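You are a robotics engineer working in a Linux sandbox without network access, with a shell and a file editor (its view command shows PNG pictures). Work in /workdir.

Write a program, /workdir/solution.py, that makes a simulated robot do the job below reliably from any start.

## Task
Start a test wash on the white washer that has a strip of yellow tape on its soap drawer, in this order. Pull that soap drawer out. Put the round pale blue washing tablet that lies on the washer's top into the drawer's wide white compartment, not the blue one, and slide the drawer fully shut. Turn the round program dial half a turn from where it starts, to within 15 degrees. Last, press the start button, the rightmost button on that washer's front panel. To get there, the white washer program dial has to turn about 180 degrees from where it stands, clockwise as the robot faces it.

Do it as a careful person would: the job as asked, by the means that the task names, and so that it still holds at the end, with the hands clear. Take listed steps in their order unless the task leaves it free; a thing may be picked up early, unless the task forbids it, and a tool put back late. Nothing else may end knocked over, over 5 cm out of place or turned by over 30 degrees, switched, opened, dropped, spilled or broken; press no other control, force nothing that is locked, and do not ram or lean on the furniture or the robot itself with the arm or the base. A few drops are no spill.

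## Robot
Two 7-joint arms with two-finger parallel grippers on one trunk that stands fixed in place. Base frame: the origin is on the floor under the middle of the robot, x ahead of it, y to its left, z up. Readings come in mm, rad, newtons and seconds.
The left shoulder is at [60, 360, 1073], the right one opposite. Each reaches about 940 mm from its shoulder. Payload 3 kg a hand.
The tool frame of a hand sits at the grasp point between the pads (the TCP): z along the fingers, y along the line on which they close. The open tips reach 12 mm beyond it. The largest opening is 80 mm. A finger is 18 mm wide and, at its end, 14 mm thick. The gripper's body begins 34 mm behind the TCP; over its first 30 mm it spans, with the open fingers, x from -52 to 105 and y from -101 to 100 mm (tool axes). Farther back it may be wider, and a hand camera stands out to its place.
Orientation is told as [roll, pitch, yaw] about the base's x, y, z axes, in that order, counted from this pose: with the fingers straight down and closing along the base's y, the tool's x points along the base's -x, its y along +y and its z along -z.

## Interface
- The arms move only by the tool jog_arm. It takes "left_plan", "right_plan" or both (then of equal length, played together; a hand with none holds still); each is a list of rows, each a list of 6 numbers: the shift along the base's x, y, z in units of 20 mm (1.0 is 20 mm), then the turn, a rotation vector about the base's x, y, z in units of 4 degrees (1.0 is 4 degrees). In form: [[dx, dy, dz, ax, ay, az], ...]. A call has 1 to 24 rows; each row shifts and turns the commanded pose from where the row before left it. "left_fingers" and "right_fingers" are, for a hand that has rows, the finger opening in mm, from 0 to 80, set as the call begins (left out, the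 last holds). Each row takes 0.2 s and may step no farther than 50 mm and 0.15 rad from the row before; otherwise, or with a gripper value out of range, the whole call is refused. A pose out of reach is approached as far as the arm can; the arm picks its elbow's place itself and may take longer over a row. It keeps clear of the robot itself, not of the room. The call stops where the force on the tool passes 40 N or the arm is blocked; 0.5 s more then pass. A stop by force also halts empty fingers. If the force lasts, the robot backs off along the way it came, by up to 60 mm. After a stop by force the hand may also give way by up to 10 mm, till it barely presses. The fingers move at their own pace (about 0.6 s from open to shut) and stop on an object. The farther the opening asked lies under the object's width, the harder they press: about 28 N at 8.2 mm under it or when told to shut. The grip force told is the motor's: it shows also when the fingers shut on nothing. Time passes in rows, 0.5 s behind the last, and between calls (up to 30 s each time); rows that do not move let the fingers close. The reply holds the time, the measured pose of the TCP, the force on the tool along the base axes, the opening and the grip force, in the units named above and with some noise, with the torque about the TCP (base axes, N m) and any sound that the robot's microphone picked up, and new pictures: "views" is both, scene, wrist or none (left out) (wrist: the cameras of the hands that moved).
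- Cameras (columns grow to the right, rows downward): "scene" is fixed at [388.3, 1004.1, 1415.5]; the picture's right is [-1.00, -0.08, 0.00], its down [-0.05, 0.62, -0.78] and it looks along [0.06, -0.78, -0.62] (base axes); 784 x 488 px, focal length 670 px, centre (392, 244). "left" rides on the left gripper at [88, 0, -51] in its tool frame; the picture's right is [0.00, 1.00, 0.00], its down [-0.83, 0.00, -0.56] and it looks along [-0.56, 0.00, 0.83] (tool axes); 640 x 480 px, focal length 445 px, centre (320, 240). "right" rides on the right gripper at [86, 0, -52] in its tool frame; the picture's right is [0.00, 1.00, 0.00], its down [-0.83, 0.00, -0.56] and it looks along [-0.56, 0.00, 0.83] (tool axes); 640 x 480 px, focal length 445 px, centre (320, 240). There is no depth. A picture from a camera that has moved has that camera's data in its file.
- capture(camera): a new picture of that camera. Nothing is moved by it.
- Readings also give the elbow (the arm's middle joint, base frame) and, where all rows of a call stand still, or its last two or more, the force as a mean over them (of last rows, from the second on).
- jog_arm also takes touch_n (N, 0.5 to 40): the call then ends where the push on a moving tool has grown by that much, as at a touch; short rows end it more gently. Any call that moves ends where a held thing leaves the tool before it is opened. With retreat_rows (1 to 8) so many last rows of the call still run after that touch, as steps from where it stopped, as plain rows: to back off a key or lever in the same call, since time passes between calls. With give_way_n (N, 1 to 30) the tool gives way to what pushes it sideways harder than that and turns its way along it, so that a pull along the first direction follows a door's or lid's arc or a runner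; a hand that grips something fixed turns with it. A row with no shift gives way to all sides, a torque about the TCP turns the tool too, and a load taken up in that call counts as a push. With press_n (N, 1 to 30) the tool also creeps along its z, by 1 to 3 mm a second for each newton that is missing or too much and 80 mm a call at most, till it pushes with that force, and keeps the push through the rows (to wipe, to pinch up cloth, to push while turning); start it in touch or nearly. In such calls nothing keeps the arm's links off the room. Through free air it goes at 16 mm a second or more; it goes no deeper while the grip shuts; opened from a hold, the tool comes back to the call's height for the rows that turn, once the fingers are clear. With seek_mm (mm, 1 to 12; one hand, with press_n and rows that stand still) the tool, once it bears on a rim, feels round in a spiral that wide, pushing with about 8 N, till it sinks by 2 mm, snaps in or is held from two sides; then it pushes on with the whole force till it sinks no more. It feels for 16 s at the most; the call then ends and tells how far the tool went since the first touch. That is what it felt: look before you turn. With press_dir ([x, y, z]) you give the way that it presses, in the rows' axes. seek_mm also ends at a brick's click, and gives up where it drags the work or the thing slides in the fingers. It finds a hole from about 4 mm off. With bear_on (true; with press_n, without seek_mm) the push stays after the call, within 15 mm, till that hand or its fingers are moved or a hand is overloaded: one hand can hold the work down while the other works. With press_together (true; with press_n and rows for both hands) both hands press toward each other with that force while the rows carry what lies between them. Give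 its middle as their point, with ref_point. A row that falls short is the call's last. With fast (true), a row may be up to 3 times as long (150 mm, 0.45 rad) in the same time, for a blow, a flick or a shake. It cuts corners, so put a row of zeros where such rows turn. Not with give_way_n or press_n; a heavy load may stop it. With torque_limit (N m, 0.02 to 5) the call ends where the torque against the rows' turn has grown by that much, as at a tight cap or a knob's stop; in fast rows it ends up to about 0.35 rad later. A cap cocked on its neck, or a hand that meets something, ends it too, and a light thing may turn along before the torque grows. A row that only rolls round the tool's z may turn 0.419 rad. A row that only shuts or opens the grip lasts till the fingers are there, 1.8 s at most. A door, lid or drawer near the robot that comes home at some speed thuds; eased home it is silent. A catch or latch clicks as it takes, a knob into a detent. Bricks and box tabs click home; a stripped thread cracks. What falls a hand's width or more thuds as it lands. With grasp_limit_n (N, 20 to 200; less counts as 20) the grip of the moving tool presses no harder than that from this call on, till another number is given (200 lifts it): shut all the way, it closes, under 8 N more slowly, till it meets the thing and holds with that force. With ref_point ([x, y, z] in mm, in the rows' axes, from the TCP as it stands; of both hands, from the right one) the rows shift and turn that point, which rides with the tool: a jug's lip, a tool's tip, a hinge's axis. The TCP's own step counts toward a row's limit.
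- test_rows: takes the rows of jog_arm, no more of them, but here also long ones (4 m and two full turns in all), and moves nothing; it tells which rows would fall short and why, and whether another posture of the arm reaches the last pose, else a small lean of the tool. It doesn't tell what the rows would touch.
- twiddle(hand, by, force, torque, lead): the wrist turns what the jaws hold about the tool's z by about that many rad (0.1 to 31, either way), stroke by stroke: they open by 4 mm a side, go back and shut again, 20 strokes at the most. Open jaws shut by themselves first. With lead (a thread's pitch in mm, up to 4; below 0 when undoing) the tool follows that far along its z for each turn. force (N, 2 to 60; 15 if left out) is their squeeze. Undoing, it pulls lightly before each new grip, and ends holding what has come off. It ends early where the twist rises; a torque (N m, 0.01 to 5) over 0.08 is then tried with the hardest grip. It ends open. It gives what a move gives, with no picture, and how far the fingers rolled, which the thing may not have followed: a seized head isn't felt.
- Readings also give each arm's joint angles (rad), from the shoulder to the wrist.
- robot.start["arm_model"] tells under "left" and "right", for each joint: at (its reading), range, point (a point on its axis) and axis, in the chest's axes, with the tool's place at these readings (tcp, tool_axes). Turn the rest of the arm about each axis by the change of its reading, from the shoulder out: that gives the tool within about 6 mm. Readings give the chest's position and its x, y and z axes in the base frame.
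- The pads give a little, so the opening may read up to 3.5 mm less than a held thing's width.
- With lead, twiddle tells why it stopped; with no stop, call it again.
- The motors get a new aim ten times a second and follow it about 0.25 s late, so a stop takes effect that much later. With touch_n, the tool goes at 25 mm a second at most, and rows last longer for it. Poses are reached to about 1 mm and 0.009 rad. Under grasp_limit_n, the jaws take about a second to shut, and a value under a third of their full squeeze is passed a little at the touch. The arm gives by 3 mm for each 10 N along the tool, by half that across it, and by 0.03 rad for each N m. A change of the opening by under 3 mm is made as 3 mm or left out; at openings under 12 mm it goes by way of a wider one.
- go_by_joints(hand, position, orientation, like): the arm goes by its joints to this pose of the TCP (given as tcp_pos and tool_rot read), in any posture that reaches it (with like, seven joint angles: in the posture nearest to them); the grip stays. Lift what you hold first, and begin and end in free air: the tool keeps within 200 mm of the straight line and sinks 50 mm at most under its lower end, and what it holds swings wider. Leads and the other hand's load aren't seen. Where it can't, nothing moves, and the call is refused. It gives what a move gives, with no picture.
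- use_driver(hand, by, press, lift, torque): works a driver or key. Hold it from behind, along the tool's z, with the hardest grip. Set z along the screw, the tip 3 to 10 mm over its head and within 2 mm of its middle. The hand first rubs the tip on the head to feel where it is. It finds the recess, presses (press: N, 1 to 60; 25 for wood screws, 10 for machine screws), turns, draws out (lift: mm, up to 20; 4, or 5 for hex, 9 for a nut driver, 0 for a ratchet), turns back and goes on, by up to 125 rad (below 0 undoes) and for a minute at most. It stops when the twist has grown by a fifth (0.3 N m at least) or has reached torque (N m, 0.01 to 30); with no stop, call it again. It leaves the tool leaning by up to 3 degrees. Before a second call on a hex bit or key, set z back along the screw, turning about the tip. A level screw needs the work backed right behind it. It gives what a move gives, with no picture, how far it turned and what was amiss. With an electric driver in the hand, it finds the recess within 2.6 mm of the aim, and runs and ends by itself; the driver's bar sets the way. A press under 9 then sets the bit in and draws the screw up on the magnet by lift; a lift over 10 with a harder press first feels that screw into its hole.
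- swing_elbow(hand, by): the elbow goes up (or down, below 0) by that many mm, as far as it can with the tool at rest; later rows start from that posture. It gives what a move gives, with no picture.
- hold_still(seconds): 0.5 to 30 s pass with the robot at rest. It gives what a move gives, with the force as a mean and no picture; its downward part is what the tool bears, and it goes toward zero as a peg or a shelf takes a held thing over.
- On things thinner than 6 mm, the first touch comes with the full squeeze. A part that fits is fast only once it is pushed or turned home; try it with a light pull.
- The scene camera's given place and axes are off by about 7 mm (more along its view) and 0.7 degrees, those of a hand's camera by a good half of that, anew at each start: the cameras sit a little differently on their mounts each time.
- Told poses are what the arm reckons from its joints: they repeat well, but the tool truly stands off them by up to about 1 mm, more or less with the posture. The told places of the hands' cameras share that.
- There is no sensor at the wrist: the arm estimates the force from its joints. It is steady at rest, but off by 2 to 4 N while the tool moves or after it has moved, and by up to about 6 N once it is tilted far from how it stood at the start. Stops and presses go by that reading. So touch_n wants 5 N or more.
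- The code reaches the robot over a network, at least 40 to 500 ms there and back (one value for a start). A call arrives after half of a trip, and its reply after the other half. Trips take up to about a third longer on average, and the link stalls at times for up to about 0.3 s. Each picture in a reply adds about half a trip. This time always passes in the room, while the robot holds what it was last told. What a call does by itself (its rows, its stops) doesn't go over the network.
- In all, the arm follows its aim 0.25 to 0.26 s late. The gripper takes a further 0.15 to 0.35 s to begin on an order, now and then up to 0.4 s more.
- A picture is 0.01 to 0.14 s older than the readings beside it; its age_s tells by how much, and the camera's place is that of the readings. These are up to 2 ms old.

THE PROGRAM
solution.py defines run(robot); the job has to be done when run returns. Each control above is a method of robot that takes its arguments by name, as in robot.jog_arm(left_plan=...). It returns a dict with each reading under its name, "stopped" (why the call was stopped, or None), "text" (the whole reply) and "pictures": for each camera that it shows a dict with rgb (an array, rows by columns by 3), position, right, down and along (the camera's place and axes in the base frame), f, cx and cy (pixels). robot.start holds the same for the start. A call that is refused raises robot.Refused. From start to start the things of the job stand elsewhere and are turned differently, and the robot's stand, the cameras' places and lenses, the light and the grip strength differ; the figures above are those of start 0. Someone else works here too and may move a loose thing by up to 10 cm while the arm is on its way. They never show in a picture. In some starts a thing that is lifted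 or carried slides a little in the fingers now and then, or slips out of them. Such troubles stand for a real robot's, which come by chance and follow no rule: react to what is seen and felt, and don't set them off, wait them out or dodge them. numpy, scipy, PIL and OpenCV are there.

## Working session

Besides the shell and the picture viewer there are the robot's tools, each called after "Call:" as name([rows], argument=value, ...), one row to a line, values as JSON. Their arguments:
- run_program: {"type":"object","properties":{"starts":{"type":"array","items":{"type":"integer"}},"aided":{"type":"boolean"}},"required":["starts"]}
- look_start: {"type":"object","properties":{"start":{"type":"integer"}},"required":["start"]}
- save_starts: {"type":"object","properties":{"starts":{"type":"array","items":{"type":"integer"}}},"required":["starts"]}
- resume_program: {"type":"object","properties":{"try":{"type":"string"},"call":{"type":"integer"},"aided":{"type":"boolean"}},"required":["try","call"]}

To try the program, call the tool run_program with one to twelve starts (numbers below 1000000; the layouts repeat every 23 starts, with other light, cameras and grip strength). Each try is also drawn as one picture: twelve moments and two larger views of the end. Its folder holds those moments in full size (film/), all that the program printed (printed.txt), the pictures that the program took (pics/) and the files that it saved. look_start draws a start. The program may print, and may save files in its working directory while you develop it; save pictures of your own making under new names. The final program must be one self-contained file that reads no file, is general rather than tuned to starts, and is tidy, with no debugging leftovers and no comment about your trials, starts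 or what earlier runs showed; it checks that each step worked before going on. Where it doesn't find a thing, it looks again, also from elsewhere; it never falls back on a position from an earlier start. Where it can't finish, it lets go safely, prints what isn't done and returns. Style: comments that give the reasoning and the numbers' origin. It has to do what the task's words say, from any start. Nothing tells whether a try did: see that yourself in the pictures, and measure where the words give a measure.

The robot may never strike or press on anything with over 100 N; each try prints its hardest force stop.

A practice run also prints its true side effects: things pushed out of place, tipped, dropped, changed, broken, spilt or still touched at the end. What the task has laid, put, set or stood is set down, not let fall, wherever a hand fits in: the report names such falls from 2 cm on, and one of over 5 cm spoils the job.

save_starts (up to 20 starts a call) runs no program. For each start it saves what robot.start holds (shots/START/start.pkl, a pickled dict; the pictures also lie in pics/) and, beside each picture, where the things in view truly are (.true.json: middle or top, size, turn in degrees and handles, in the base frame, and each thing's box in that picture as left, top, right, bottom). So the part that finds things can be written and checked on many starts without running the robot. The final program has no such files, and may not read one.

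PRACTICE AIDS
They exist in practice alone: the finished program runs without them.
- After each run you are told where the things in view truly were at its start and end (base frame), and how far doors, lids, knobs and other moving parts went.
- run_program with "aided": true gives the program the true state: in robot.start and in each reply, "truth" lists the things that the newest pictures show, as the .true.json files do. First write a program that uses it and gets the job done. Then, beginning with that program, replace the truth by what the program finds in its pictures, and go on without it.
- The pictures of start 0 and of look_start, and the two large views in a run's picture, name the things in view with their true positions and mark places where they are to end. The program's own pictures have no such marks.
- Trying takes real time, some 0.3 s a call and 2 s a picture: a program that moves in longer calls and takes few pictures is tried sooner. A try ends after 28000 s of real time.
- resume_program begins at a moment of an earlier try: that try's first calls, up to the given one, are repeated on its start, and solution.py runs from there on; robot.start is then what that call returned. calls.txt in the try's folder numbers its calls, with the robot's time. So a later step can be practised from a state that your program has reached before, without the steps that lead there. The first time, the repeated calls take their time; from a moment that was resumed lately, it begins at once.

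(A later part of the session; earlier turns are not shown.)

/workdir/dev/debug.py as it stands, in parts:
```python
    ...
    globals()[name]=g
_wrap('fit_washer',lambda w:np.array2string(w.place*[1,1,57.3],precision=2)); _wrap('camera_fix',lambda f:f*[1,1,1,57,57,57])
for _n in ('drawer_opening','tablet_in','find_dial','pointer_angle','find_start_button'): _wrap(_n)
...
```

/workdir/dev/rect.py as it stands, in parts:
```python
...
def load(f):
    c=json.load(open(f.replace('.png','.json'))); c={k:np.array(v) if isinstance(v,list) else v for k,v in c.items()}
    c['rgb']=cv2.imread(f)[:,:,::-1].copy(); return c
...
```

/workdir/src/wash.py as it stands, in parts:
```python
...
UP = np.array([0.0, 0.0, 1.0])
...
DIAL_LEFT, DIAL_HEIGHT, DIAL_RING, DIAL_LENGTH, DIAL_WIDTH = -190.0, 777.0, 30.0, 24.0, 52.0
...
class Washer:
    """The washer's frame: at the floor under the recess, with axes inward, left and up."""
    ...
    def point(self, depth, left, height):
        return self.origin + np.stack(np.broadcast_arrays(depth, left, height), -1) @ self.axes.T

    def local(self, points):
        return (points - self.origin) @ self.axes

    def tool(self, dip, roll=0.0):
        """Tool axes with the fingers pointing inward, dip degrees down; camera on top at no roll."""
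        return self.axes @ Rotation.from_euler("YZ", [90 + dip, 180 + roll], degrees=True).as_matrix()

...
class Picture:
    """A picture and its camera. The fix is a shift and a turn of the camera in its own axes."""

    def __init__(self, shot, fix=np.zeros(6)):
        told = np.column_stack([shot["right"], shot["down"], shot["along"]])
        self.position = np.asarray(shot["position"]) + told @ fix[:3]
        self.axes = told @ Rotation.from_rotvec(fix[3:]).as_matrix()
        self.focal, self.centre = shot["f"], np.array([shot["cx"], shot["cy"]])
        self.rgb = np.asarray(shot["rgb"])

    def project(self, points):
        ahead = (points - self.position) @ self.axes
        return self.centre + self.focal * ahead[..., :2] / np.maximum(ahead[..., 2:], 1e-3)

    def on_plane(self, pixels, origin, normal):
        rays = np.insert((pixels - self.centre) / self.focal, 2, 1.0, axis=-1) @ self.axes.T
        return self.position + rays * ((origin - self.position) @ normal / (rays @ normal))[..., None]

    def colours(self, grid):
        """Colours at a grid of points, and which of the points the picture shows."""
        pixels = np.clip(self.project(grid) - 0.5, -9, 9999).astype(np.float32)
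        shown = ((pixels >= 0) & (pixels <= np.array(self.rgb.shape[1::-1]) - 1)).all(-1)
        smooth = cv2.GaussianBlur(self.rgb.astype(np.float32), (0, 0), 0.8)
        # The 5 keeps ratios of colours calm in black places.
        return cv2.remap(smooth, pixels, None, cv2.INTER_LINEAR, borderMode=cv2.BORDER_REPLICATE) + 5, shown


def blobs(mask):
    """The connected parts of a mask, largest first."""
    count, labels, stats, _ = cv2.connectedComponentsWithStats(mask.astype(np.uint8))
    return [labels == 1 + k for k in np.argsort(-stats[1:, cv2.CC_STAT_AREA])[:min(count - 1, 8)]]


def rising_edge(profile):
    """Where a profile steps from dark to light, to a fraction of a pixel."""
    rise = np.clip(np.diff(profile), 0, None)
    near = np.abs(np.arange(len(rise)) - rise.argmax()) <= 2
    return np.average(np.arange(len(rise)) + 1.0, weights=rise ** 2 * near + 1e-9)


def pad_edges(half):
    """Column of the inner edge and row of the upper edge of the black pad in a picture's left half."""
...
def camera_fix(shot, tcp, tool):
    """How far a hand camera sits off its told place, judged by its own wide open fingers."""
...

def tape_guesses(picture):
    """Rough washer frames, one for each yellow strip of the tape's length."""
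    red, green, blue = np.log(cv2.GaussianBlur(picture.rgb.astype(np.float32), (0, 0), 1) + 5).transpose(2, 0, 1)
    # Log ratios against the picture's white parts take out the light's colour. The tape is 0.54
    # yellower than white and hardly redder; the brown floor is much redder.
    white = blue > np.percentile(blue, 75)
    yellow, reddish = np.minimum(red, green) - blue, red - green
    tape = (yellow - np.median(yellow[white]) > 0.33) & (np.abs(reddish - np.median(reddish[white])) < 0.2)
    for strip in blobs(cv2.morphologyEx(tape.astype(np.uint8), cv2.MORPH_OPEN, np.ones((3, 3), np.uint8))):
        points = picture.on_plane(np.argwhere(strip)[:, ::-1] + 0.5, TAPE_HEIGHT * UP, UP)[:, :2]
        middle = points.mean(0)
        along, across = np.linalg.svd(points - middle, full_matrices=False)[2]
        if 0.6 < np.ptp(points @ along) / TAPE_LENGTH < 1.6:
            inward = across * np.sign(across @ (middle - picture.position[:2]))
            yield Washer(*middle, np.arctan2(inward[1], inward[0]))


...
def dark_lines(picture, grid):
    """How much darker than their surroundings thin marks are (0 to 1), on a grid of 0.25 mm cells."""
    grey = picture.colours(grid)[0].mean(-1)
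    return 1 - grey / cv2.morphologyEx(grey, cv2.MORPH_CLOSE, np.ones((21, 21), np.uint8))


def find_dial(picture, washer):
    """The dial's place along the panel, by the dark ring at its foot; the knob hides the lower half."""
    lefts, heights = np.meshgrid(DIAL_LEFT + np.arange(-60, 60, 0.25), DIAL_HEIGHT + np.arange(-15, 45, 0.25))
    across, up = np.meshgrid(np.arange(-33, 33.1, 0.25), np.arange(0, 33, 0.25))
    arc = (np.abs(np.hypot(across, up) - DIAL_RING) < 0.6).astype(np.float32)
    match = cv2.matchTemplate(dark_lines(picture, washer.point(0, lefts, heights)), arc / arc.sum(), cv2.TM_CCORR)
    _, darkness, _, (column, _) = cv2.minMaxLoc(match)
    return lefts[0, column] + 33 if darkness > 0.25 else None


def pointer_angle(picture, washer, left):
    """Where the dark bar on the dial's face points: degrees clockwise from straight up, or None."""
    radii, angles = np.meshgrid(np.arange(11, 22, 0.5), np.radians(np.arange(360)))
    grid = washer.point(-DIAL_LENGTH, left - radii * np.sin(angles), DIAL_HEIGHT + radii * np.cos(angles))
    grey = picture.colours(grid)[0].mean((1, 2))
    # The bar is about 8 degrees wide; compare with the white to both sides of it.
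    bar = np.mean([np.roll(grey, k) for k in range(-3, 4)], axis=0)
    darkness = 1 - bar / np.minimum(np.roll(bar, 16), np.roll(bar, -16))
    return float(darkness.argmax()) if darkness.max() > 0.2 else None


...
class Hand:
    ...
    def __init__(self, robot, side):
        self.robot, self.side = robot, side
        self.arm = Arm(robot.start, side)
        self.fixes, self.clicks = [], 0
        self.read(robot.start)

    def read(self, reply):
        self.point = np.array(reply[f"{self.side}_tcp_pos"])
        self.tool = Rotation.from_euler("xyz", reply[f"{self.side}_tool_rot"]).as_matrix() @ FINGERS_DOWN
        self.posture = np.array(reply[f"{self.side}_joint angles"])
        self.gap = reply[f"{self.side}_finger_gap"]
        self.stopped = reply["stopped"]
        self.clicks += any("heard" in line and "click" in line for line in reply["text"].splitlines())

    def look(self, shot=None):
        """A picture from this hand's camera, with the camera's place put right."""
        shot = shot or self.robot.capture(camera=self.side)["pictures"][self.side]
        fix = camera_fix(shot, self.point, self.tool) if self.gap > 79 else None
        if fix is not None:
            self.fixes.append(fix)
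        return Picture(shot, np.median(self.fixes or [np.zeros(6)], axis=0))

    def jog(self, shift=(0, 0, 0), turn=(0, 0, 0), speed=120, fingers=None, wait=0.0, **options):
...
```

View /workdir/pics/m.png

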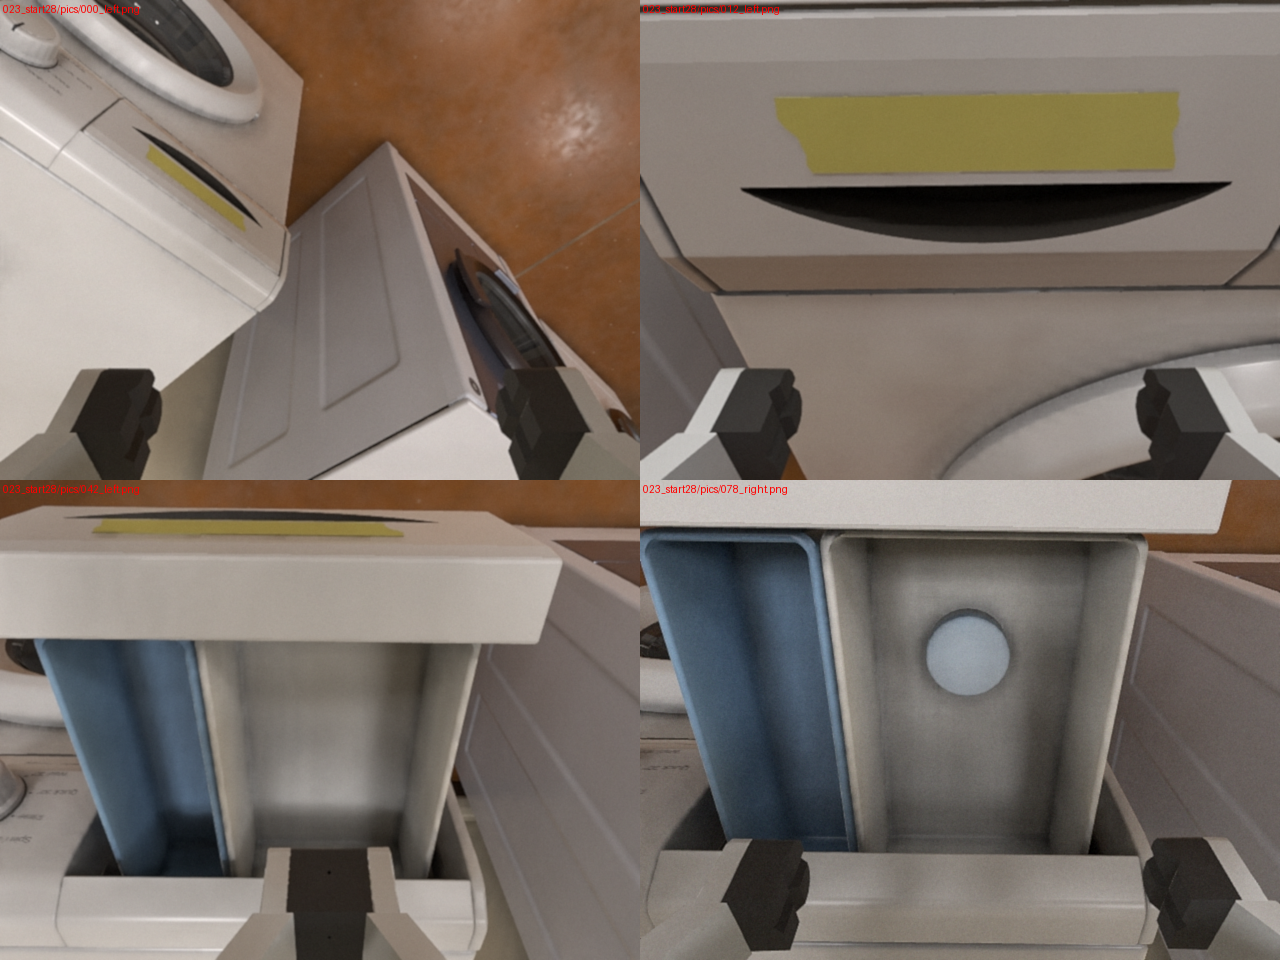

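```bash
cd /workdir; cat > dev/tpad.py <<'EOF'
import sys,glob; sys.path.insert(0,'/workdir/src')
from wash import *
from PIL import Image
fs=sys.argv[1:]
out=[]
for f in fs:
    rgb=np.array(Image.open(f).convert('RGB'))
    value = cv2.GaussianBlur(rgb.max(axis=2).astype(np.float32), (0, 0), 0.8)
    row=[]
    for half,col in ((value[:, :320],rgb[:,:320]),(value[:, :319:-1],rgb[:,:319:-1])):
        zone = half[320:, 40:230]
        black, light = np.percentile(zone, [8, 80])
        dark = np.zeros(half.shape, np.uint8)
        dark[320:, 40:230] = zone < black + 0.27 * (light - black)
        pad=blobs(cv2.morphologyEx(dark, cv2.MORPH_OPEN, np.ones((7, 7), np.uint8)))[0]
        print(f,black,light,cv2.boundingRect(pad.astype(np.uint8)),pad_edges(half))
        v=np.clip(col.astype(float)*1.6,0,255).astype(np.uint8).copy()
        cs,_=cv2.findContours(pad.astype(np.uint8),cv2.RETR_LIST,cv2.CHAIN_APPROX_NONE); cv2.drawContours(v,cs,-1,(255,0,0),1)
        row.append(cv2.resize(v[330:,40:220],None,fx=2,fy=2))
    out.append(np.hstack(row))
while len(out)%2: out.append(out[0]*0)
Image.fromarray(np.vstack([np.hstack(out[i:i+2]) for i in range(0,len(out),2)])).save('pics/m.png')
EOF
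python3 dev/tpad.py runs/023_start28/pics/012_left.png runs/023_start28/pics/078_right.png $(ls runs/023_start1/pics/01*_left.png | head -1) $(ls runs/023_start2/pics/01*_left.png | head -1) runs/023_start28/pics/000_left.png runs/023_start28/pics/101_right.png
```

```text
runs/023_start28/pics/012_left.png 40.56892135620117 136.98132934570313 (76, 370, 85, 110) (np.float64(161.80972472570284), np.float64(368.57903045794893))
runs/023_start28/pics/012_left.png 38.10448745727539 157.3556884765625 (54, 369, 133, 111) None
runs/023_start28/pics/078_right.png 37.089146575927735 137.32244567871095 (85, 320, 138, 150) None
runs/023_start28/pics/078_right.png 40.6005419921875 146.5757263183594 (43, 358, 94, 111) (np.float64(138.0215192742957), np.float64(357.80346106714654))
runs/023_start1/pics/014_left.png 42.037785034179684 139.93951110839845 (43, 375, 99, 105) (np.float64(142.61076551435755), np.float64(374.3877762325183))
runs/023_start1/pics/014_left.png 38.862251129150394 159.53544006347656 (47, 376, 140, 104) None
runs/023_start2/pics/013_left.png 37.059069061279295 130.15130004882812 (48, 370, 95, 110) (np.float64(143.04468920241652), np.float64(368.7077068988761))
runs/023_start2/pics/013_left.png 38.175800476074215 155.4861328125 (67, 369, 115, 111) None
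runs/023_start28/pics/000_left.png 36.96787139892578 205.51720275878907 (73, 370, 89, 110) (np.float64(161.923568890024), np.float64(368.7571671905723))
runs/023_start28/pics/000_left.png 38.753445587158204 201.65708618164064 (52, 320, 127, 160) None
runs/023_start28/pics/101_right.png 42.289498748779295 143.21217651367186 (86, 361, 84, 110) (np.float64(169.88221003218237), np.float64(359.8058826190612))
runs/023_start28/pics/101_right.png 39.06226974487305 112.60248107910157 (48, 360, 88, 109) (np.float64(136.6124621117339), np.float64(357.78010728796886))
```

View /workdir/pics/m.png

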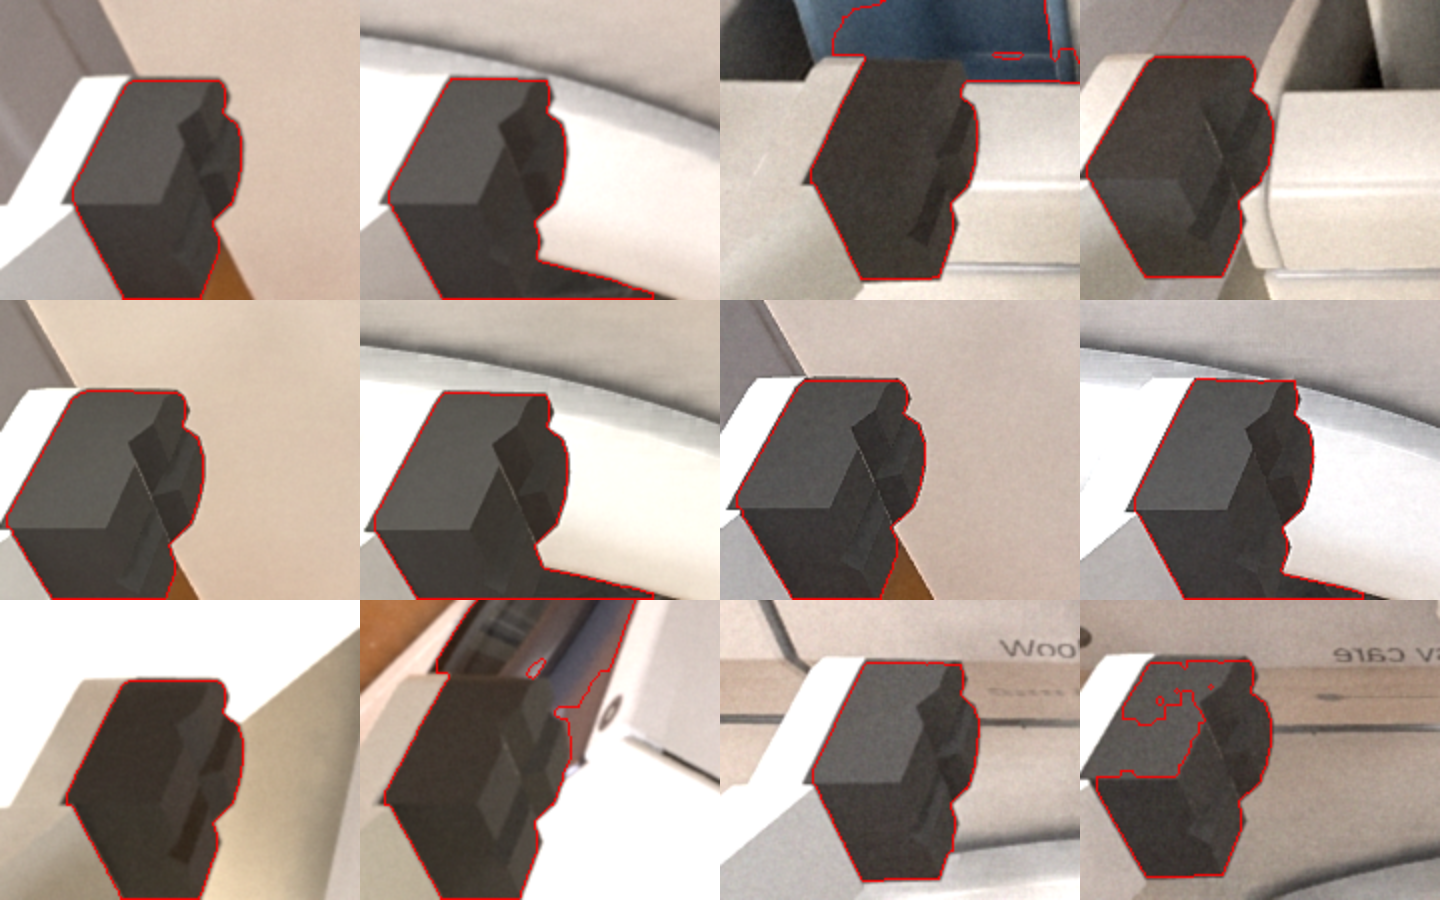

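```bash
cd /workdir; cp src/wash.py dev/wash_old.py; cat > dev/tpad2.py <<'EOF'
import sys,glob,pickle; sys.path.insert(0,'/workdir/dev')
from wash_old import *
from PIL import Image
np.set_printoptions(precision=2,suppress=True,linewidth=200)
def rpy2R(r): return Rotation.from_euler('xyz',r).as_matrix()@np.diag([-1.,1,-1])
def pad_corner(half):
    zone = cv2.resize(half[340:, :160], None, fx=4, fy=4, interpolation=cv2.INTER_CUBIC)
    fall = np.clip(-np.diff(zone, axis=1), 0, None)
    across, down = np.meshgrid(np.arange(0, 30, 0.25), np.arange(-50, 25, 0.25))
    edges = (np.abs(across - 0.53 * np.abs(down) - 5 * (down > 0)) < 0.6) & (np.abs(down) > 3)
    _, contrast, _, place = cv2.minMaxLoc(cv2.matchTemplate(fall, (edges / edges.sum()).astype(np.float32), cv2.TM_CCORR))
    return np.array(place) / 4 + (0, 390), contrast*4
P=[];tiles=[]
for s in range(23):
    d=pickle.load(open(f'/workdir/shots/{s}/start.pkl','rb'))
    for cam in ('left','right'):
        shot=d['pictures'][cam]; tcp=np.array(d[cam+'_tcp_pos']); tool=rpy2R(d[cam+'_tool_rot'])
        grey=cv2.GaussianBlur(np.log(shot['rgb'].mean(2)+5).astype(np.float32),(0,0),0.8)
        (l,cl),(r,cr)=pad_corner(grey[:,:320]),pad_corner(grey[:,:319:-1])
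        r2=np.array([640-r[0],r[1]])
        fix=camera_fix(shot,tcp,tool); o=''
        if fix is not None:
            pic=Picture(shot,fix); q=(pic.on_plane(np.array([l,r2]),tcp+8.5*tool[:,0],tool[:,0])-tcp)@tool; P.append(q.ravel()); o=q.ravel()
        print(s,cam,shot['f'],(np.array(shot['position'])-tcp)@tool,l,r2,round(cl,2),round(cr,2),o)
        v=shot['rgb'].copy()
        for p in (l,r2): cv2.circle(v,tuple(int(x) for x in p),2,(255,0,0),-1)
        tiles.append(np.hstack([v[350:,20:170],v[350:,470:620]]))
P=np.array(P); print(P.mean(0),P.std(0))
while len(tiles)%5: tiles.append(tiles[0]*0)
Image.fromarray(np.vstack([np.hstack(tiles[i:i+5]) for i in range(0,len(tiles),5)])).save('pics/m.png')
EOF
python3 dev/tpad2.py
```

```text
0 left 445.2 [ 88.05   0.02 -50.76] [ 72.5  407.75] [573.25 410.75] 0.47 0.4 [  8.5  -49.29  -3.67   8.5   49.56  -3.85]
0 right 445.2 [ 86.    0.3 -51.6] [ 67.75 429.25] [564.75 430.25] 0.52 0.51 [  8.5  -49.36  -3.76   8.5   49.69  -3.88]
1 left 445.2 [ 86.46   0.13 -51.74] [ 39.5  443.25] [597.   444.25] 0.47 0.4 [  8.5  -49.31  -4.02   8.5   49.77  -3.9 ]
1 right 445.2 [ 85.9    0.19 -51.43] [ 89.75 426.75] [609.5  430.75] 0.31 0.29 [  8.5  -48.99  -3.59   8.5   49.68  -4.01]
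2 left 445.2 [ 86.8    0.07 -51.73] [ 44.25 433.75] [578. 434.] 0.52 0.45 [  8.5  -49.42  -4.     8.5   49.69  -3.93]
2 right 445.2 [ 86.7  -0.1 -51.6] [ 53.5 437. ] [575.5 434.5] 0.5 0.5 [  8.5  -49.29  -4.03   8.5   49.81  -3.83]
3 left 445.2 [ 86.5    0.1  -51.63] [ 79.75 431.25] [585.   430.75] 0.4 0.33 [  8.5  -49.2   -3.78   8.5   49.64  -3.78]
3 right 445.2 [ 86.4    0.46 -51.4 ] [ 31.25 445.25] [605.5  445.25] 0.33 0.32 [  8.5  -49.15  -3.98   8.5   49.7   -3.94]
4 left 445.2 [ 86.4    0.58 -51.4 ] [ 42.  454.5] [570.75 451.75] 0.54 0.43 [  8.5  -49.34  -4.03   8.5   49.79  -3.74]
4 right 445.2 [ 86.5   0.7 -51.4] [ 60.  441.5] [590.5 439.5] 0.47 0.47 [  8.5  -49.26  -3.93   8.5   49.77  -3.89]
5 left 445.2 [ 86.5   0.1 -51.7] [ 77.25 453.  ] [605.   391.25] 0.23 0.28 [  8.5  -49.33  -2.32   8.5   59.87  12.91]
5 right 445.2 [ 87.     0.07 -51.63] [ 27.5 450. ] [568.75 448.75] 0.29 0.3 [  8.5  -49.39  -1.07   8.5   49.84  -0.42]
6 left 445.2 [ 86.5   -0.17 -51.77] [ 62.   445.25] [583.75 444.  ] 0.43 0.36 [  8.5  -49.29  -3.9    8.5   49.73  -3.79]
6 right 445.2 [ 86.4  -0.2 -51.6] [ 48.   451.75] [601.   452.25] 0.42 0.42 [  8.5  -49.32  -3.88   8.5   49.77  -4.  ]
7 left 445.2 [ 87.   -0.3 -51.6] [ 94.75 442.25] [602.5 442.5] 0.35 0.35 [  8.5  -49.34  -3.5    8.5   49.67  -3.92]
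7 right 445.2 [ 87.1   -0.2  -51.47] [ 67.75 442.25] [589.25 444.  ] 0.55 0.53 [  8.5  -49.34  -3.79   8.5   49.8   -4.04]
8 left 445.2 [ 86.2  -0.2 -51.9] [ 81.5  446.25] [605.   448.25] 0.43 0.4 [  8.5  -49.38  -3.7    8.5   49.68  -4.08]
8 right 445.2 [ 86.4   0.1 -51.5] [ 57.  443.5] [597.5 449.5] 0.3 0.3 [  8.5  -49.27  -0.95   8.5   49.74  -2.34]
9 left 445.2 [ 86.3  -0.3 -51.8] [ 48.   446.25] [589.25 448.75] 0.52 0.45 [  8.5  -49.39  -3.92   8.5   49.68  -3.98]
9 right 445.2 [ 86.    -0.3  -51.37] [ 69.75 441.75] [570.25 440.  ] 0.46 0.48 [  8.5  -49.26  -3.93   8.5   49.74  -3.78]
10 left 445.2 [ 86.1    0.4  -51.33] [ 52.75 455.  ] [579. 455.] 0.22 0.23 [  8.5  -49.36   3.1    8.5   49.79   2.99]
10 right 445.2 [ 86.3    0.4  -51.23] [ 69.  428.5] [550.25 426.5 ] 0.48 0.4 [  8.5  -49.19  -3.91   8.5   49.73  -3.66]
11 left 445.2 [ 86.3   0.1 -51.6] [ 43.75 420.  ] [577.   419.25] 0.46 0.45 [  8.5  -49.28  -4.1    8.5   49.68  -3.97]
11 right 445.2 [ 86.3   0.5 -51.7] [ 68.75 427.75] [603.25 428.75] 0.45 0.36 [  8.5  -49.19  -3.82   8.5   49.7   -4.  ]
12 left 445.2 [ 86.5   -0.47 -51.77] [ 66.   436.75] [602.5  437.25] 0.54 0.43 [  8.5  -49.36  -3.91   8.5   49.73  -4.02]
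12 right 445.2 [ 86.7   -0.1  -51.37] [ 52.75 436.  ] [603.75 439.  ] 0.47 0.41 [  8.5  -49.25  -3.91   8.5   49.7   -4.08]
13 left 445.2 [ 86.3  -0.2 -51.8] [ 75.   436.75] [565.25 436.75] 0.47 0.4 [  8.5  -49.35  -3.75   8.5   49.71  -3.81]
13 right 445.2 [ 86.4  -0.3 -51.3] [ 44.75 425.25] [569.75 421.5 ] 0.36 0.36 [  8.5  -49.06  -4.02   8.5   49.61  -3.74]
14 left 445.2 [ 86.2   0.3 -51.7] [ 37.5 455. ] [552.25 455.  ] 0.33 0.23 [  8.5  -49.41   0.55   8.5   49.88   0.32]
14 right 445.2 [ 86.4   0.6 -51.4] [ 62.75 424.5 ] [584.25 426.  ] 0.41 0.41 [  8.5  -49.15  -3.91   8.5   49.67  -4.01]
15 left 445.2 [ 86.4   -0.33 -51.77] [ 55.   424.25] [582.75 422.5 ] 0.48 0.41 [  8.5  -49.31  -4.04   8.5   49.55  -3.95]
15 right 445.2 [ 86.4   -0.13 -51.5 ] [ 61.75 455.  ] [600.5 454. ] 0.42 0.44 [  8.5  -49.4   -3.76   8.5   49.78  -3.91]
16 left 445.2 [ 86.7   -0.21 -51.7 ] [ 55.25 455.  ] [603.5 455. ] 0.46 0.38 [  8.5  -49.46  -3.67   8.5   49.74  -3.91]
16 right 445.2 [ 86.7   0.  -51.5] [ 80.75 425.5 ] [568.  426.5] 0.43 0.44 [  8.5  -49.19  -3.72   8.5   49.64  -3.89]
17 left 445.2 [ 86.2   0.  -51.6] [ 45.75 448.25] [578.25 447.  ] 0.3 0.28 [  8.5  -49.32  -1.24   8.5   49.74  -0.95]
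17 right 445.2 [ 86.    -0.17 -51.3 ] [ 86. 422.] [590.25 424.5 ] 0.45 0.45 [  8.5  -49.23  -3.78   8.5   49.63  -4.09]
18 left 445.2 [ 86.3   -0.27 -51.7 ] [ 63.25 427.  ] [579.  428.5] 0.63 0.51 [  8.5  -49.4   -3.95   8.5   49.78  -3.93]
18 right 445.2 [ 86.   -0.1 -51.7] [ 36.75 455.  ] [602.25 455.  ] 0.4 0.35 [  8.5  -49.3   -3.86   8.5   49.74  -3.72]
19 left 445.2 [ 86.5   -0.13 -51.33] [ 61.75 413.25] [568.5 414.5] 0.51 0.45 [  8.5  -49.3   -3.83   8.5   49.57  -4.03]
19 right 445.2 [ 86.5  -0.7 -51.2] [ 26.  440.5] [623.5 445. ] 0.24 0.23 [  8.5  -49.33   0.12   8.5   49.8   -0.79]
20 left 445.2 [ 86.6   -0.03 -51.7 ] [ 64.  453.5] [578.25 452.25] 0.37 0.34 [  8.5  -49.22  -3.79   8.5   49.62  -3.81]
20 right 445.2 [ 86.7  -0.5 -51.6] [ 44.5  449.25] [563.5  446.25] 0.42 0.37 [  8.5  -49.19  -3.94   8.5   49.65  -3.66]
21 left 445.2 [ 86.5   0.4 -51.6] [ 64.25 427.  ] [597.5 427. ] 0.4 0.32 [  8.5  -49.17  -3.85   8.5   49.64  -3.97]
21 right 445.2 [ 86.3   0.5 -51.5] [ 36.5 437.5] [603.75 438.25] 0.46 0.44 [  8.5  -49.33  -3.98   8.5   49.84  -4.04]
22 left 445.2 [ 86.1   0.4 -51.7] [ 63.   413.25] [549.   413.25] 0.46 0.36 [  8.5  -49.19  -3.89   8.5   49.62  -3.71]
22 right 445.2 [ 86.1   0.  -51.3] [ 50.   448.25] [558.   446.25] 0.42 0.37 [  8.5  -49.13  -3.98   8.5   49.76  -3.69]
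[  8.5  -49.28  -3.32   8.5   49.93  -3.05] [0.   0.1  1.45 0.   1.48 2.75]
```

View /workdir/pics/m.png

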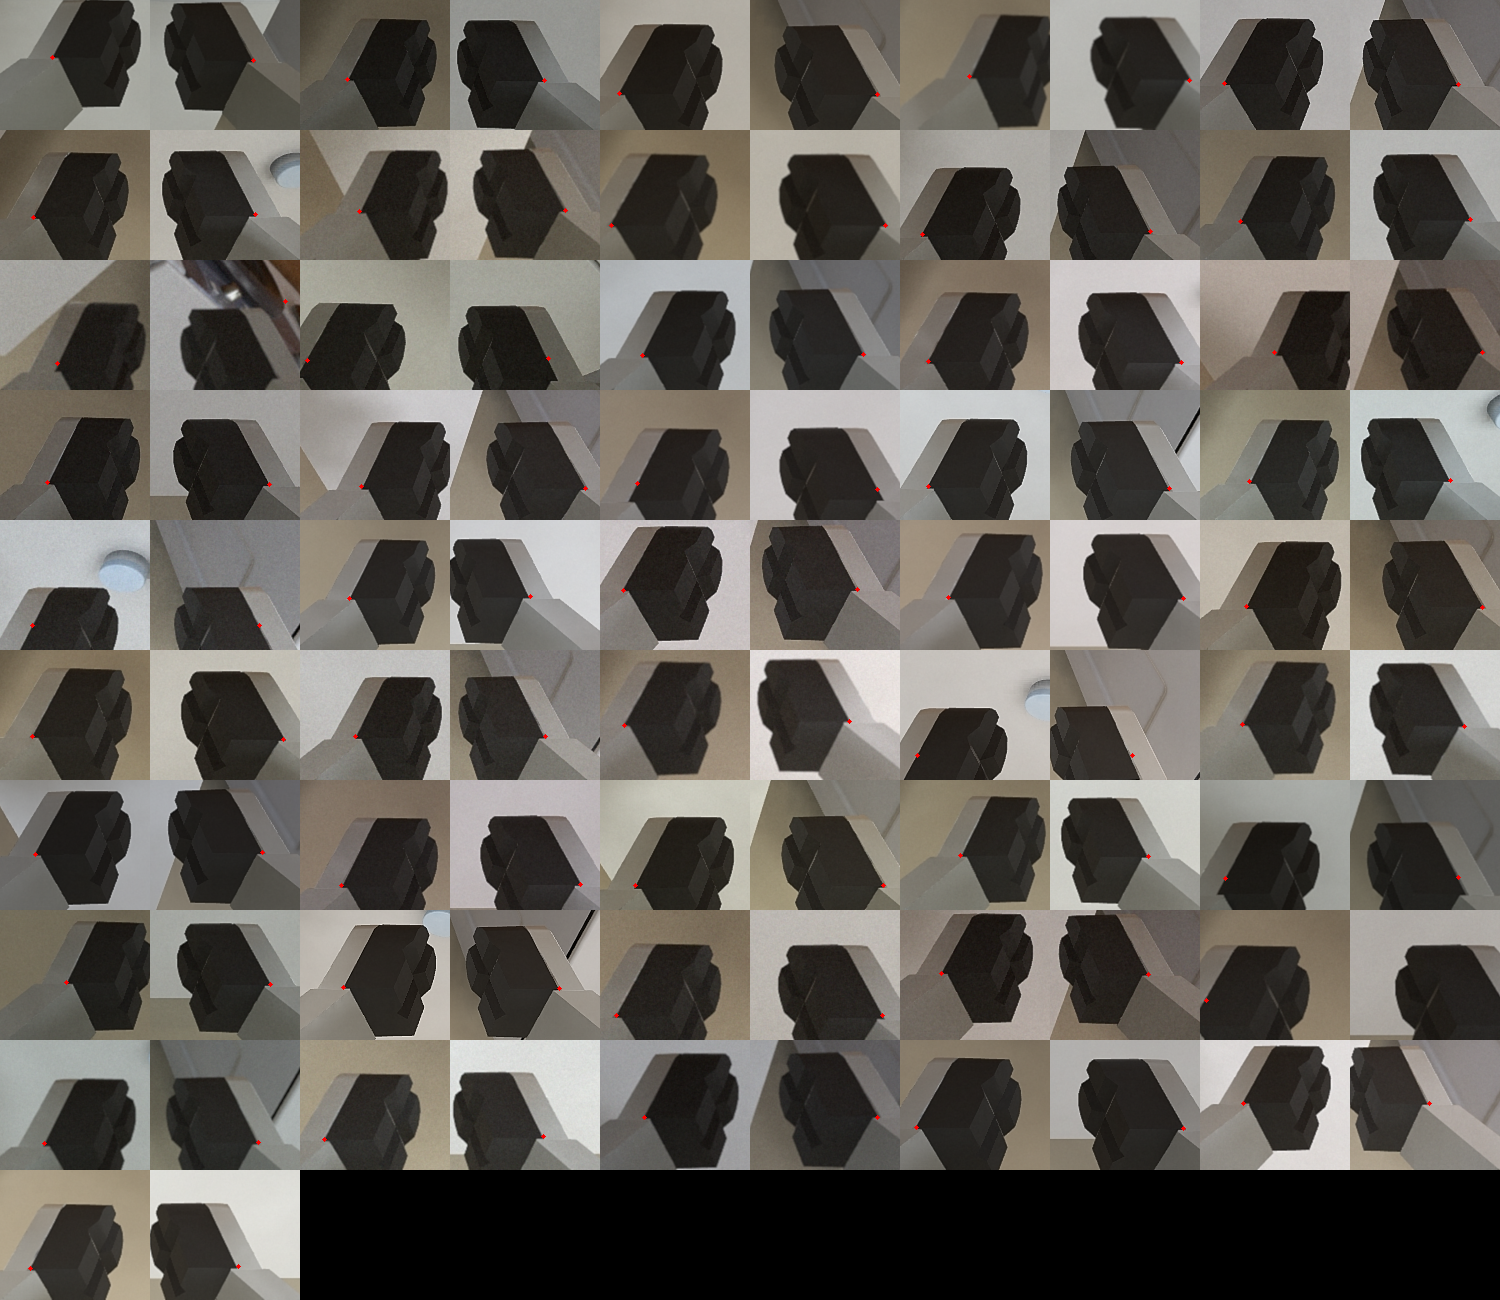

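```bash
cd /workdir; cat > dev/tpad3.py <<'EOF'
import sys,glob,pickle,time; sys.path.insert(0,'/workdir/dev')
from wash_old import *
import wash_old
from PIL import Image
np.set_printoptions(precision=2,suppress=True,linewidth=200)
def rpy2R(r): return Rotation.from_euler('xyz',r).as_matrix()@np.diag([-1.,1,-1])
def fix2(picture, tcp, tool):
    # Three edges of a pad: one end, other end, way out
    edges = np.array([[[8.5, 49.5, -2], [8.5, 49.5, 9], [0, 1, 0]],
                      [[8.5, 48, 11], [8.5, 42, 11], [0, 0, 1]],
                      [[7.5, 48.5, -3.9], [3.5, 48.5, -3.9], [0, 1, 0]]])
    edges = np.vstack([edges, edges * (1, -1, 1)])
    marks = np.linspace(edges[:, 0], edges[:, 1], 6)
    inside, outside = (tcp + ((marks + way * edges[:, 2]).reshape(-1, 3) + (0,0.2,0)) @ tool.T for way in (-0.6, 0.6))
    best = np.zeros(3)
    for step in (1.0, 0.2):
        shifts = best + step * (np.argwhere(np.ones((25, 25, 25))) - 12)
        dark, light = (picture.colours(side - (shifts @ tool.T)[:, None])[0].mean(-1) for side in (inside, outside))
        contrast = (1 - dark / light).clip(0).mean(1)
        best = shifts[contrast.argmax()]
    return best, contrast.max()
if __name__=='__main__':
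  D=[]
  for s in range(23):
    d=pickle.load(open(f'/workdir/shots/{s}/start.pkl','rb'))
    for cam in ('left','right'):
        shot=d['pictures'][cam]; tcp=np.array(d[cam+'_tcp_pos']); tool=rpy2R(d[cam+'_tool_rot'])
        fix=camera_fix(shot,tcp,tool); t=time.time(); b,c=fix2(Picture(shot),tcp,tool)
        old=(Picture(shot,fix).position-Picture(shot).position)@tool
        D.append(b-old); print(s,cam,b,round(c,2),b-old,round(time.time()-t,2))
  print(np.mean(D,0),np.std(D,0))
EOF
python3 dev/tpad3.py
```

```text
0 left [-2.2 -0.4 -7. ] 0.68 [ 0.19 -0.02 -0.28] 0.31
0 right [ 4.   0.8 -4.4] 0.72 [ 0.31  0.11 -0.13] 0.27
1 left [-3.8  0.4  3.2] 0.7 [-0.31 -0.05  0.42] 0.24
1 right [ 0.2 -5.6 -2.2] 0.68 [ 0.34 -0.56 -0.15] 0.28
2 left [-2.2  1.8  0. ] 0.69 [-0.22  0.15  0.23] 0.25
2 right [ 0.2  1.4 -1.2] 0.71 [0.1  0.1  0.05] 0.26
3 left [ 2.4 -2.4 -3.2] 0.7 [ 0.41 -0.27 -0.22] 0.26
3 right [-5.8  0.   4.4] 0.69 [-0.28 -0.13  0.33] 0.25
4 left [2.  2.4 1.2] 0.68 [-0.06  0.17  0.27] 0.25
4 right [-0.4 -1.4  0. ] 0.7 [-0.04 -0.05  0.24] 0.33
5 left [ 4.8 -3.2  2. ] 0.54 [ 0.67 -0.35  0.16] 0.26
5 right [-1.2  4.2  5.4] 0.7 [-0.35  0.33  0.45] 0.28
6 left [ 1.8 -0.2  0. ] 0.67 [ 0.13 -0.08  0.03] 0.28
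6 right [-1.6 -0.2  3.4] 0.71 [-0.04 -0.03  0.24] 0.4
7 left [ 3.2 -5.2 -1.6] 0.69 [ 0.14 -0.4  -0.01] 0.31
7 right [ 1.2 -1.4 -0.6] 0.69 [ 0.19 -0.3  -0.01] 0.29
8 left [ 2.  -4.2  0.6] 0.7 [-0.1  -0.36  0.23] 0.44
8 right [-0.8 -1.   4. ] 0.69 [-0.05 -0.23  0.32] 0.27
9 left [-0.6  0.6  2. ] 0.69 [-0.02 -0.03  0.2 ] 0.26
9 right [ 5.   0.4 -3. ] 0.68 [0.15 0.03 0.03] 0.24
10 left [2.8 0.6 8.4] 0.61 [-0.29  0.02  0.56] 0.28
10 right [ 6.2  2.  -6.8] 0.7 [ 0.59  0.15 -0.36] 0.24
11 left [-3.8  2.  -1.8] 0.69 [-0.09  0.06  0.09] 0.26
11 right [-2.6 -3.2 -0.6] 0.7 [ 0.01 -0.29  0.07] 0.27
12 left [-1.8 -2.2  0.4] 0.69 [-0.11 -0.19  0.16] 0.27
12 right [-4.2 -1.2  1.4] 0.69 [-0.25 -0.1   0.24] 0.25
13 left [ 6.   0.4 -4.2] 0.69 [ 0.4  -0.05 -0.11] 0.27
13 right [-2.2  3.  -2.4] 0.66 [ 0.12  0.05 -0.06] 0.26
14 left [5.  5.2 4.2] 0.47 [0.3  0.37 0.06] 0.3
14 right [-1.4 -1.  -2.6] 0.69 [ 0.1  -0.13  0.08] 0.27
15 left [-2.6  0.8 -1.8] 0.68 [-0.03  0.04  0.05] 0.28
15 right [ 0.8 -1.6  2.2] 0.69 [-0.02 -0.1   0.16] 0.28
16 left [-1.  -1.6  3.4] 0.68 [-0.23 -0.11  0.29] 0.29
16 right [ 4.2 -1.  -6.2] 0.69 [ 0.44 -0.23 -0.39] 0.27
17 left [0.8 1.8 4.2] 0.69 [-0.07  0.15  0.35] 0.26
17 right [ 1.6 -3.4 -4.6] 0.7 [ 0.2  -0.31 -0.13] 0.24
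18 left [ 0.   0.4 -2.6] 0.7 [-0.2   0.07  0.12] 0.26
18 right [-2.6  0.4  5. ] 0.7 [-0.08 -0.1   0.39] 0.31
19 left [-0.8  1.6 -5.4] 0.69 [ 0.24  0.18 -0.15] 0.26
19 right [-9.2  0.4  9.4] 0.7 [-0.58 -0.13  0.66] 0.26
20 left [4.2 0.  0.2] 0.68 [ 0.33 -0.06  0.  ] 0.25
20 right [ 2.6  4.  -0.2] 0.67 [ 0.38  0.33 -0.14] 0.28
21 left [-2.8 -2.2 -1. ] 0.69 [ 0.09 -0.16 -0.06] 0.27
21 right [-5.6 -0.4  3. ] 0.7 [-0.24 -0.18  0.31] 0.24
22 left [ 3.   2.8 -7.4] 0.68 [ 0.48  0.18 -0.38] 0.29
22 right [ 5.   3.6 -1.6] 0.67 [ 0.48  0.19 -0.1 ] 0.28
[ 0.07 -0.05  0.09] [0.27 0.2  0.24]
```

```bash
cd /workdir; cat > dev/tpad4.py <<'EOF'
import sys,glob,json; sys.path.insert(0,'/workdir/dev')
from tpad3 import *
CAM=np.array([[0,1,0],[-0.829,0,-0.559],[-0.559,0,0.829]]).T   # columns right, down, along in tool axes
def load(f):
    j=json.load(open(f[:-4]+'.json')); j['rgb']=np.array(Image.open(f).convert('RGB'))
    tool=np.column_stack([j['right'],j['down'],j['along']])@CAM.T
    return j,np.array(j['position'])-tool@[86.4,0,-51.55],tool
if __name__=='__main__':
  for r in ('023_start28','023_start1'):
    for cam in ('left','right'):
        for f in sorted(glob.glob(f'runs/{r}/pics/*_{cam}.png')):
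            shot,tcp,tool=load(f); b,c=fix2(Picture(shot),tcp,tool); print(f,b,round(c,2))
EOF
python3 dev/tpad4.py
```

```text
runs/023_start28/pics/000_left.png [-0.2 -1.8 -2.2] 0.61
runs/023_start28/pics/012_left.png [-0.4 -1.8 -2.2] 0.63
runs/023_start28/pics/023_left.png [-11.8   1.8 -12.2] 0.24
runs/023_start28/pics/042_left.png [  8.2   9.4 -14.4] 0.12
runs/023_start28/pics/048_left.png [ 0.  -1.8 -2.4] 0.69
runs/023_start28/pics/000_right.png [-2.  -3.8 -3.4] 0.66
runs/023_start28/pics/059_right.png [-2.  -3.8 -3.4] 0.64
runs/023_start28/pics/061_right.png [-2.  -3.8 -3.4] 0.62
runs/023_start28/pics/063_right.png [-2.2 -3.8 -3.4] 0.62
runs/023_start28/pics/078_right.png [-2.2 -3.8 -3.4] 0.55
runs/023_start28/pics/101_right.png [-2.2 -3.8 -3.4] 0.59
runs/023_start28/pics/113_right.png [-2.2 -3.8 -3.4] 0.59
runs/023_start1/pics/000_left.png [-4.   0.6  2.6] 0.7
runs/023_start1/pics/014_left.png [-4.   0.6  2.6] 0.64
runs/023_start1/pics/025_left.png [-12.    0.  -12.2] 0.33
runs/023_start1/pics/044_left.png [  5.   10.8 -14.4] 0.15
runs/023_start1/pics/050_left.png [-4.   0.6  2.6] 0.7
runs/023_start1/pics/058_left.png [-4.   0.6  2.6] 0.67
runs/023_start1/pics/060_left.png [-4.   0.6  2.6] 0.67
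runs/023_start1/pics/062_left.png [-4.   0.6  2.6] 0.65
runs/023_start1/pics/077_left.png [-3.6  0.6  2.4] 0.6
runs/023_start1/pics/000_right.png [-0.6 -5.6 -2.4] 0.67
runs/023_start1/pics/103_right.png [-0.8 -5.6 -2.6] 0.54
runs/023_start1/pics/116_right.png [-0.6 -5.6 -2.6] 0.55
runs/023_start1/pics/125_right.png [-2.2 -1.8  2. ] 0.12
```

```bash
cd /workdir; python3 - <<'EOF'
p='src/wash.py'; s=open(p).read()
def rep(a,b):
    global s
    assert s.count(a)==1,(s.count(a),a)
    s=s.replace(a,b)
def between(a,b,new):
    global s
    i=s.index(a); j=s.index(b,i); s=s[:i]+new+s[j:]
rep('''    """A picture and its camera. The fix is a shift and a turn of the camera in its own axes."""

    def __init__(self, shot, fix=np.zeros(6)):
        told = np.column_stack([shot["right"], shot["down"], shot["along"]])
        self.position = np.asarray(shot["position"]) + told @ fix[:3]
        self.axes = told @ Rotation.from_rotvec(fix[3:]).as_matrix()
''','''    """A picture and its camera, which may stand off its told place by a known shift."""

    def __init__(self, shot, shift=0.0):
        self.position = np.asarray(shot["position"]) + shift
        self.axes = np.column_stack([shot["right"], shot["down"], shot["along"]])
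''')
between('def rising_edge(','def tape_guesses(','''def mount_error(picture, tcp, tool):
    """How far a hand camera sits off its told place (tool axes), by its own wide open fingers; or None."""
    # Three edges of a black pad, from close-ups of the gripper: their two ends and the way out of the pad.
    edges = np.array([[[8.5, 49.5, -2], [8.5, 49.5, 9], [0, 1, 0]],
                      [[8.5, 48, 11], [8.5, 42, 11], [0, 0, 1]],
                      [[7.5, 48.5, -3.9], [3.5, 48.5, -3.9], [0, 1, 0]]])
    edges = np.vstack([edges, edges * (1, -1, 1)])
    marks = np.linspace(edges[:, 0], edges[:, 1], 6)
    sides = [(marks + way * edges[:, 2]).reshape(-1, 3) for way in (-0.6, 0.6)]
    best = np.zeros(3)
    for step in (1.0, 0.2):
        shifts = best + step * (np.argwhere(np.ones((25, 25, 25))) - 12)
        dark, light = (picture.colours(tcp + (side - shifts[:, None]) @ tool.T)[0].mean(-1) for side in sides)
        contrast = (1 - dark / light).clip(0).mean(1)
        best = shifts[contrast.argmax()]
    return best if contrast.max() > 0.4 else None   # a pad is about 0.7 darker than its finger


''')
rep("self.fixes, self.clicks = [], 0","self.mount_error, self.clicks = None, 0")
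rep('''        fix = camera_fix(shot, self.point, self.tool) if self.gap > 79 else None
        if fix is not None:
            self.fixes.append(fix)
        return Picture(shot, np.median(self.fixes or [np.zeros(6)], axis=0))
''','''        if self.mount_error is None and self.gap > 79:
            self.mount_error = mount_error(Picture(shot), self.point, self.tool)
        return Picture(shot, 0.0 if self.mount_error is None else self.tool @ self.mount_error)
''')
between('def find_dial(','def pointer_angle(','''def find_dial(picture, washer):
    """The middle of the dial's foot, by the dark ring round it, or None. The knob hides the lower half."""
    grid = washer.point(0, *np.meshgrid(DIAL_LEFT + np.arange(-60, 60, 0.25), DIAL_HEIGHT + np.arange(-20, 50, 0.25)))
    across, up = np.meshgrid(np.arange(-33, 33.1, 0.25), np.arange(0, 33, 0.25))
    arc = (np.abs(np.hypot(across, up) - DIAL_RING) < 0.6).astype(np.float32)
    match = cv2.matchTemplate(dark_lines(picture, grid), arc / arc.sum(), cv2.TM_CCORR)
    _, darkness, _, (column, row) = cv2.minMaxLoc(match)
    if darkness < 0.25:
        return None
    # The camera looks down on the dial, so its known height also tells how deep it lies.
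    return picture.on_plane(picture.project(grid[row, column] + 33 * washer.left), DIAL_HEIGHT * UP, UP)


''')
open(p,'w').write(s)
EOF
sed -i "s/_wrap('camera_fix',lambda f:f\*\[1,1,1,57,57,57\])/_wrap('mount_error')/" dev/debug.py
cat > dev/tdial.py <<'EOF'
import sys,glob,json,re; sys.path.insert(0,'/workdir/src')
from wash import *
from PIL import Image
np.set_printoptions(precision=2,suppress=True,linewidth=200)
CAM=np.array([[0,1,0],[-0.829,0,-0.559],[-0.559,0,0.829]]).T
def load(f):
    j=json.load(open(f[:-4]+'.json')); j['rgb']=np.array(Image.open(f).convert('RGB'))
    tool=np.column_stack([j['right'],j['down'],j['along']])@CAM.T
    return j,np.array(j['position'])-tool@[86.4,0,-51.55],tool
def cases():
    for r in sorted(glob.glob('runs/02[3-9]_*'))+glob.glob('runs/01[67]_*'):
        w=re.findall(r'fit_washer \[(.*?)\]',open(r+'/printed.txt').read())
        if len(w)<2: continue
        w=np.array(w[1].split(),float); W=Washer(w[0],w[1],w[2]/57.3)
        for f in sorted(glob.glob(r+'/pics/*_right.png')):
            shot,tcp,tool=load(f); l=W.local(tcp)
            if abs(l[1]-DIAL_LEFT)<20 and abs(l[2]-777)<5:
                e=mount_error(Picture(shot),tcp,tool); yield f,Picture(shot,tool@e),W
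if __name__=='__main__':
    tiles=[]
    for f,p,W in cases():
        c=find_dial(p,W); print(f,W.local(c),c)
        row=[]
        for D in (24,27):
            a,b=np.meshgrid(np.arange(35,-35,-.4),np.arange(35,-35,-.4))
            v=(p.colours(c-D*W.inward+a[...,None]*W.left+b[...,None]*UP)[0]-5).astype(np.uint8).copy()
            for rr in (10,20,30): cv2.circle(v,(87,87),int(rr/.4),(255,0,0),1)
            row.append(v)
        tiles.append(np.hstack(row))
    while len(tiles)%4: tiles.append(tiles[0]*0)
    Image.fromarray(np.vstack([np.hstack(tiles[i:i+4]) for i in range(0,len(tiles),4)])).save('pics/m.png')
EOF
python3 dev/tdial.py
```

```text
runs/023_start1/pics/103_right.png [  -1.76 -189.37  777.  ] [517.42 331.03 777.  ]
runs/023_start1/pics/116_right.png [  -1.79 -189.43  777.  ] [517.39 330.97 777.  ]
runs/023_start2/pics/106_right.png [  -1.43 -190.02  777.  ] [517.91 331.09 777.  ]
runs/023_start2/pics/118_right.png [  -1.19 -190.28  777.  ] [518.15 330.82 777.  ]
runs/023_start28/pics/101_right.png [  -3.58 -186.72  777.  ] [ 531.21 -132.9   777.  ]
runs/023_start28/pics/113_right.png [  -3.86 -187.1   777.  ] [ 530.75 -132.97  777.  ]
runs/023_start4/pics/102_right.png [  -1.49 -190.23  777.  ] [518.23 331.52 777.  ]
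runs/023_start4/pics/115_right.png [  -1.75 -190.22  777.  ] [517.98 331.53 777.  ]
runs/017_start5/pics/094_right.png [  -1.1  -190.56  777.  ] [ 527.82 -131.27  777.  ]
runs/017_start5/pics/107_right.png [  -1.43 -190.57  777.  ] [ 527.58 -131.03  777.  ]
```

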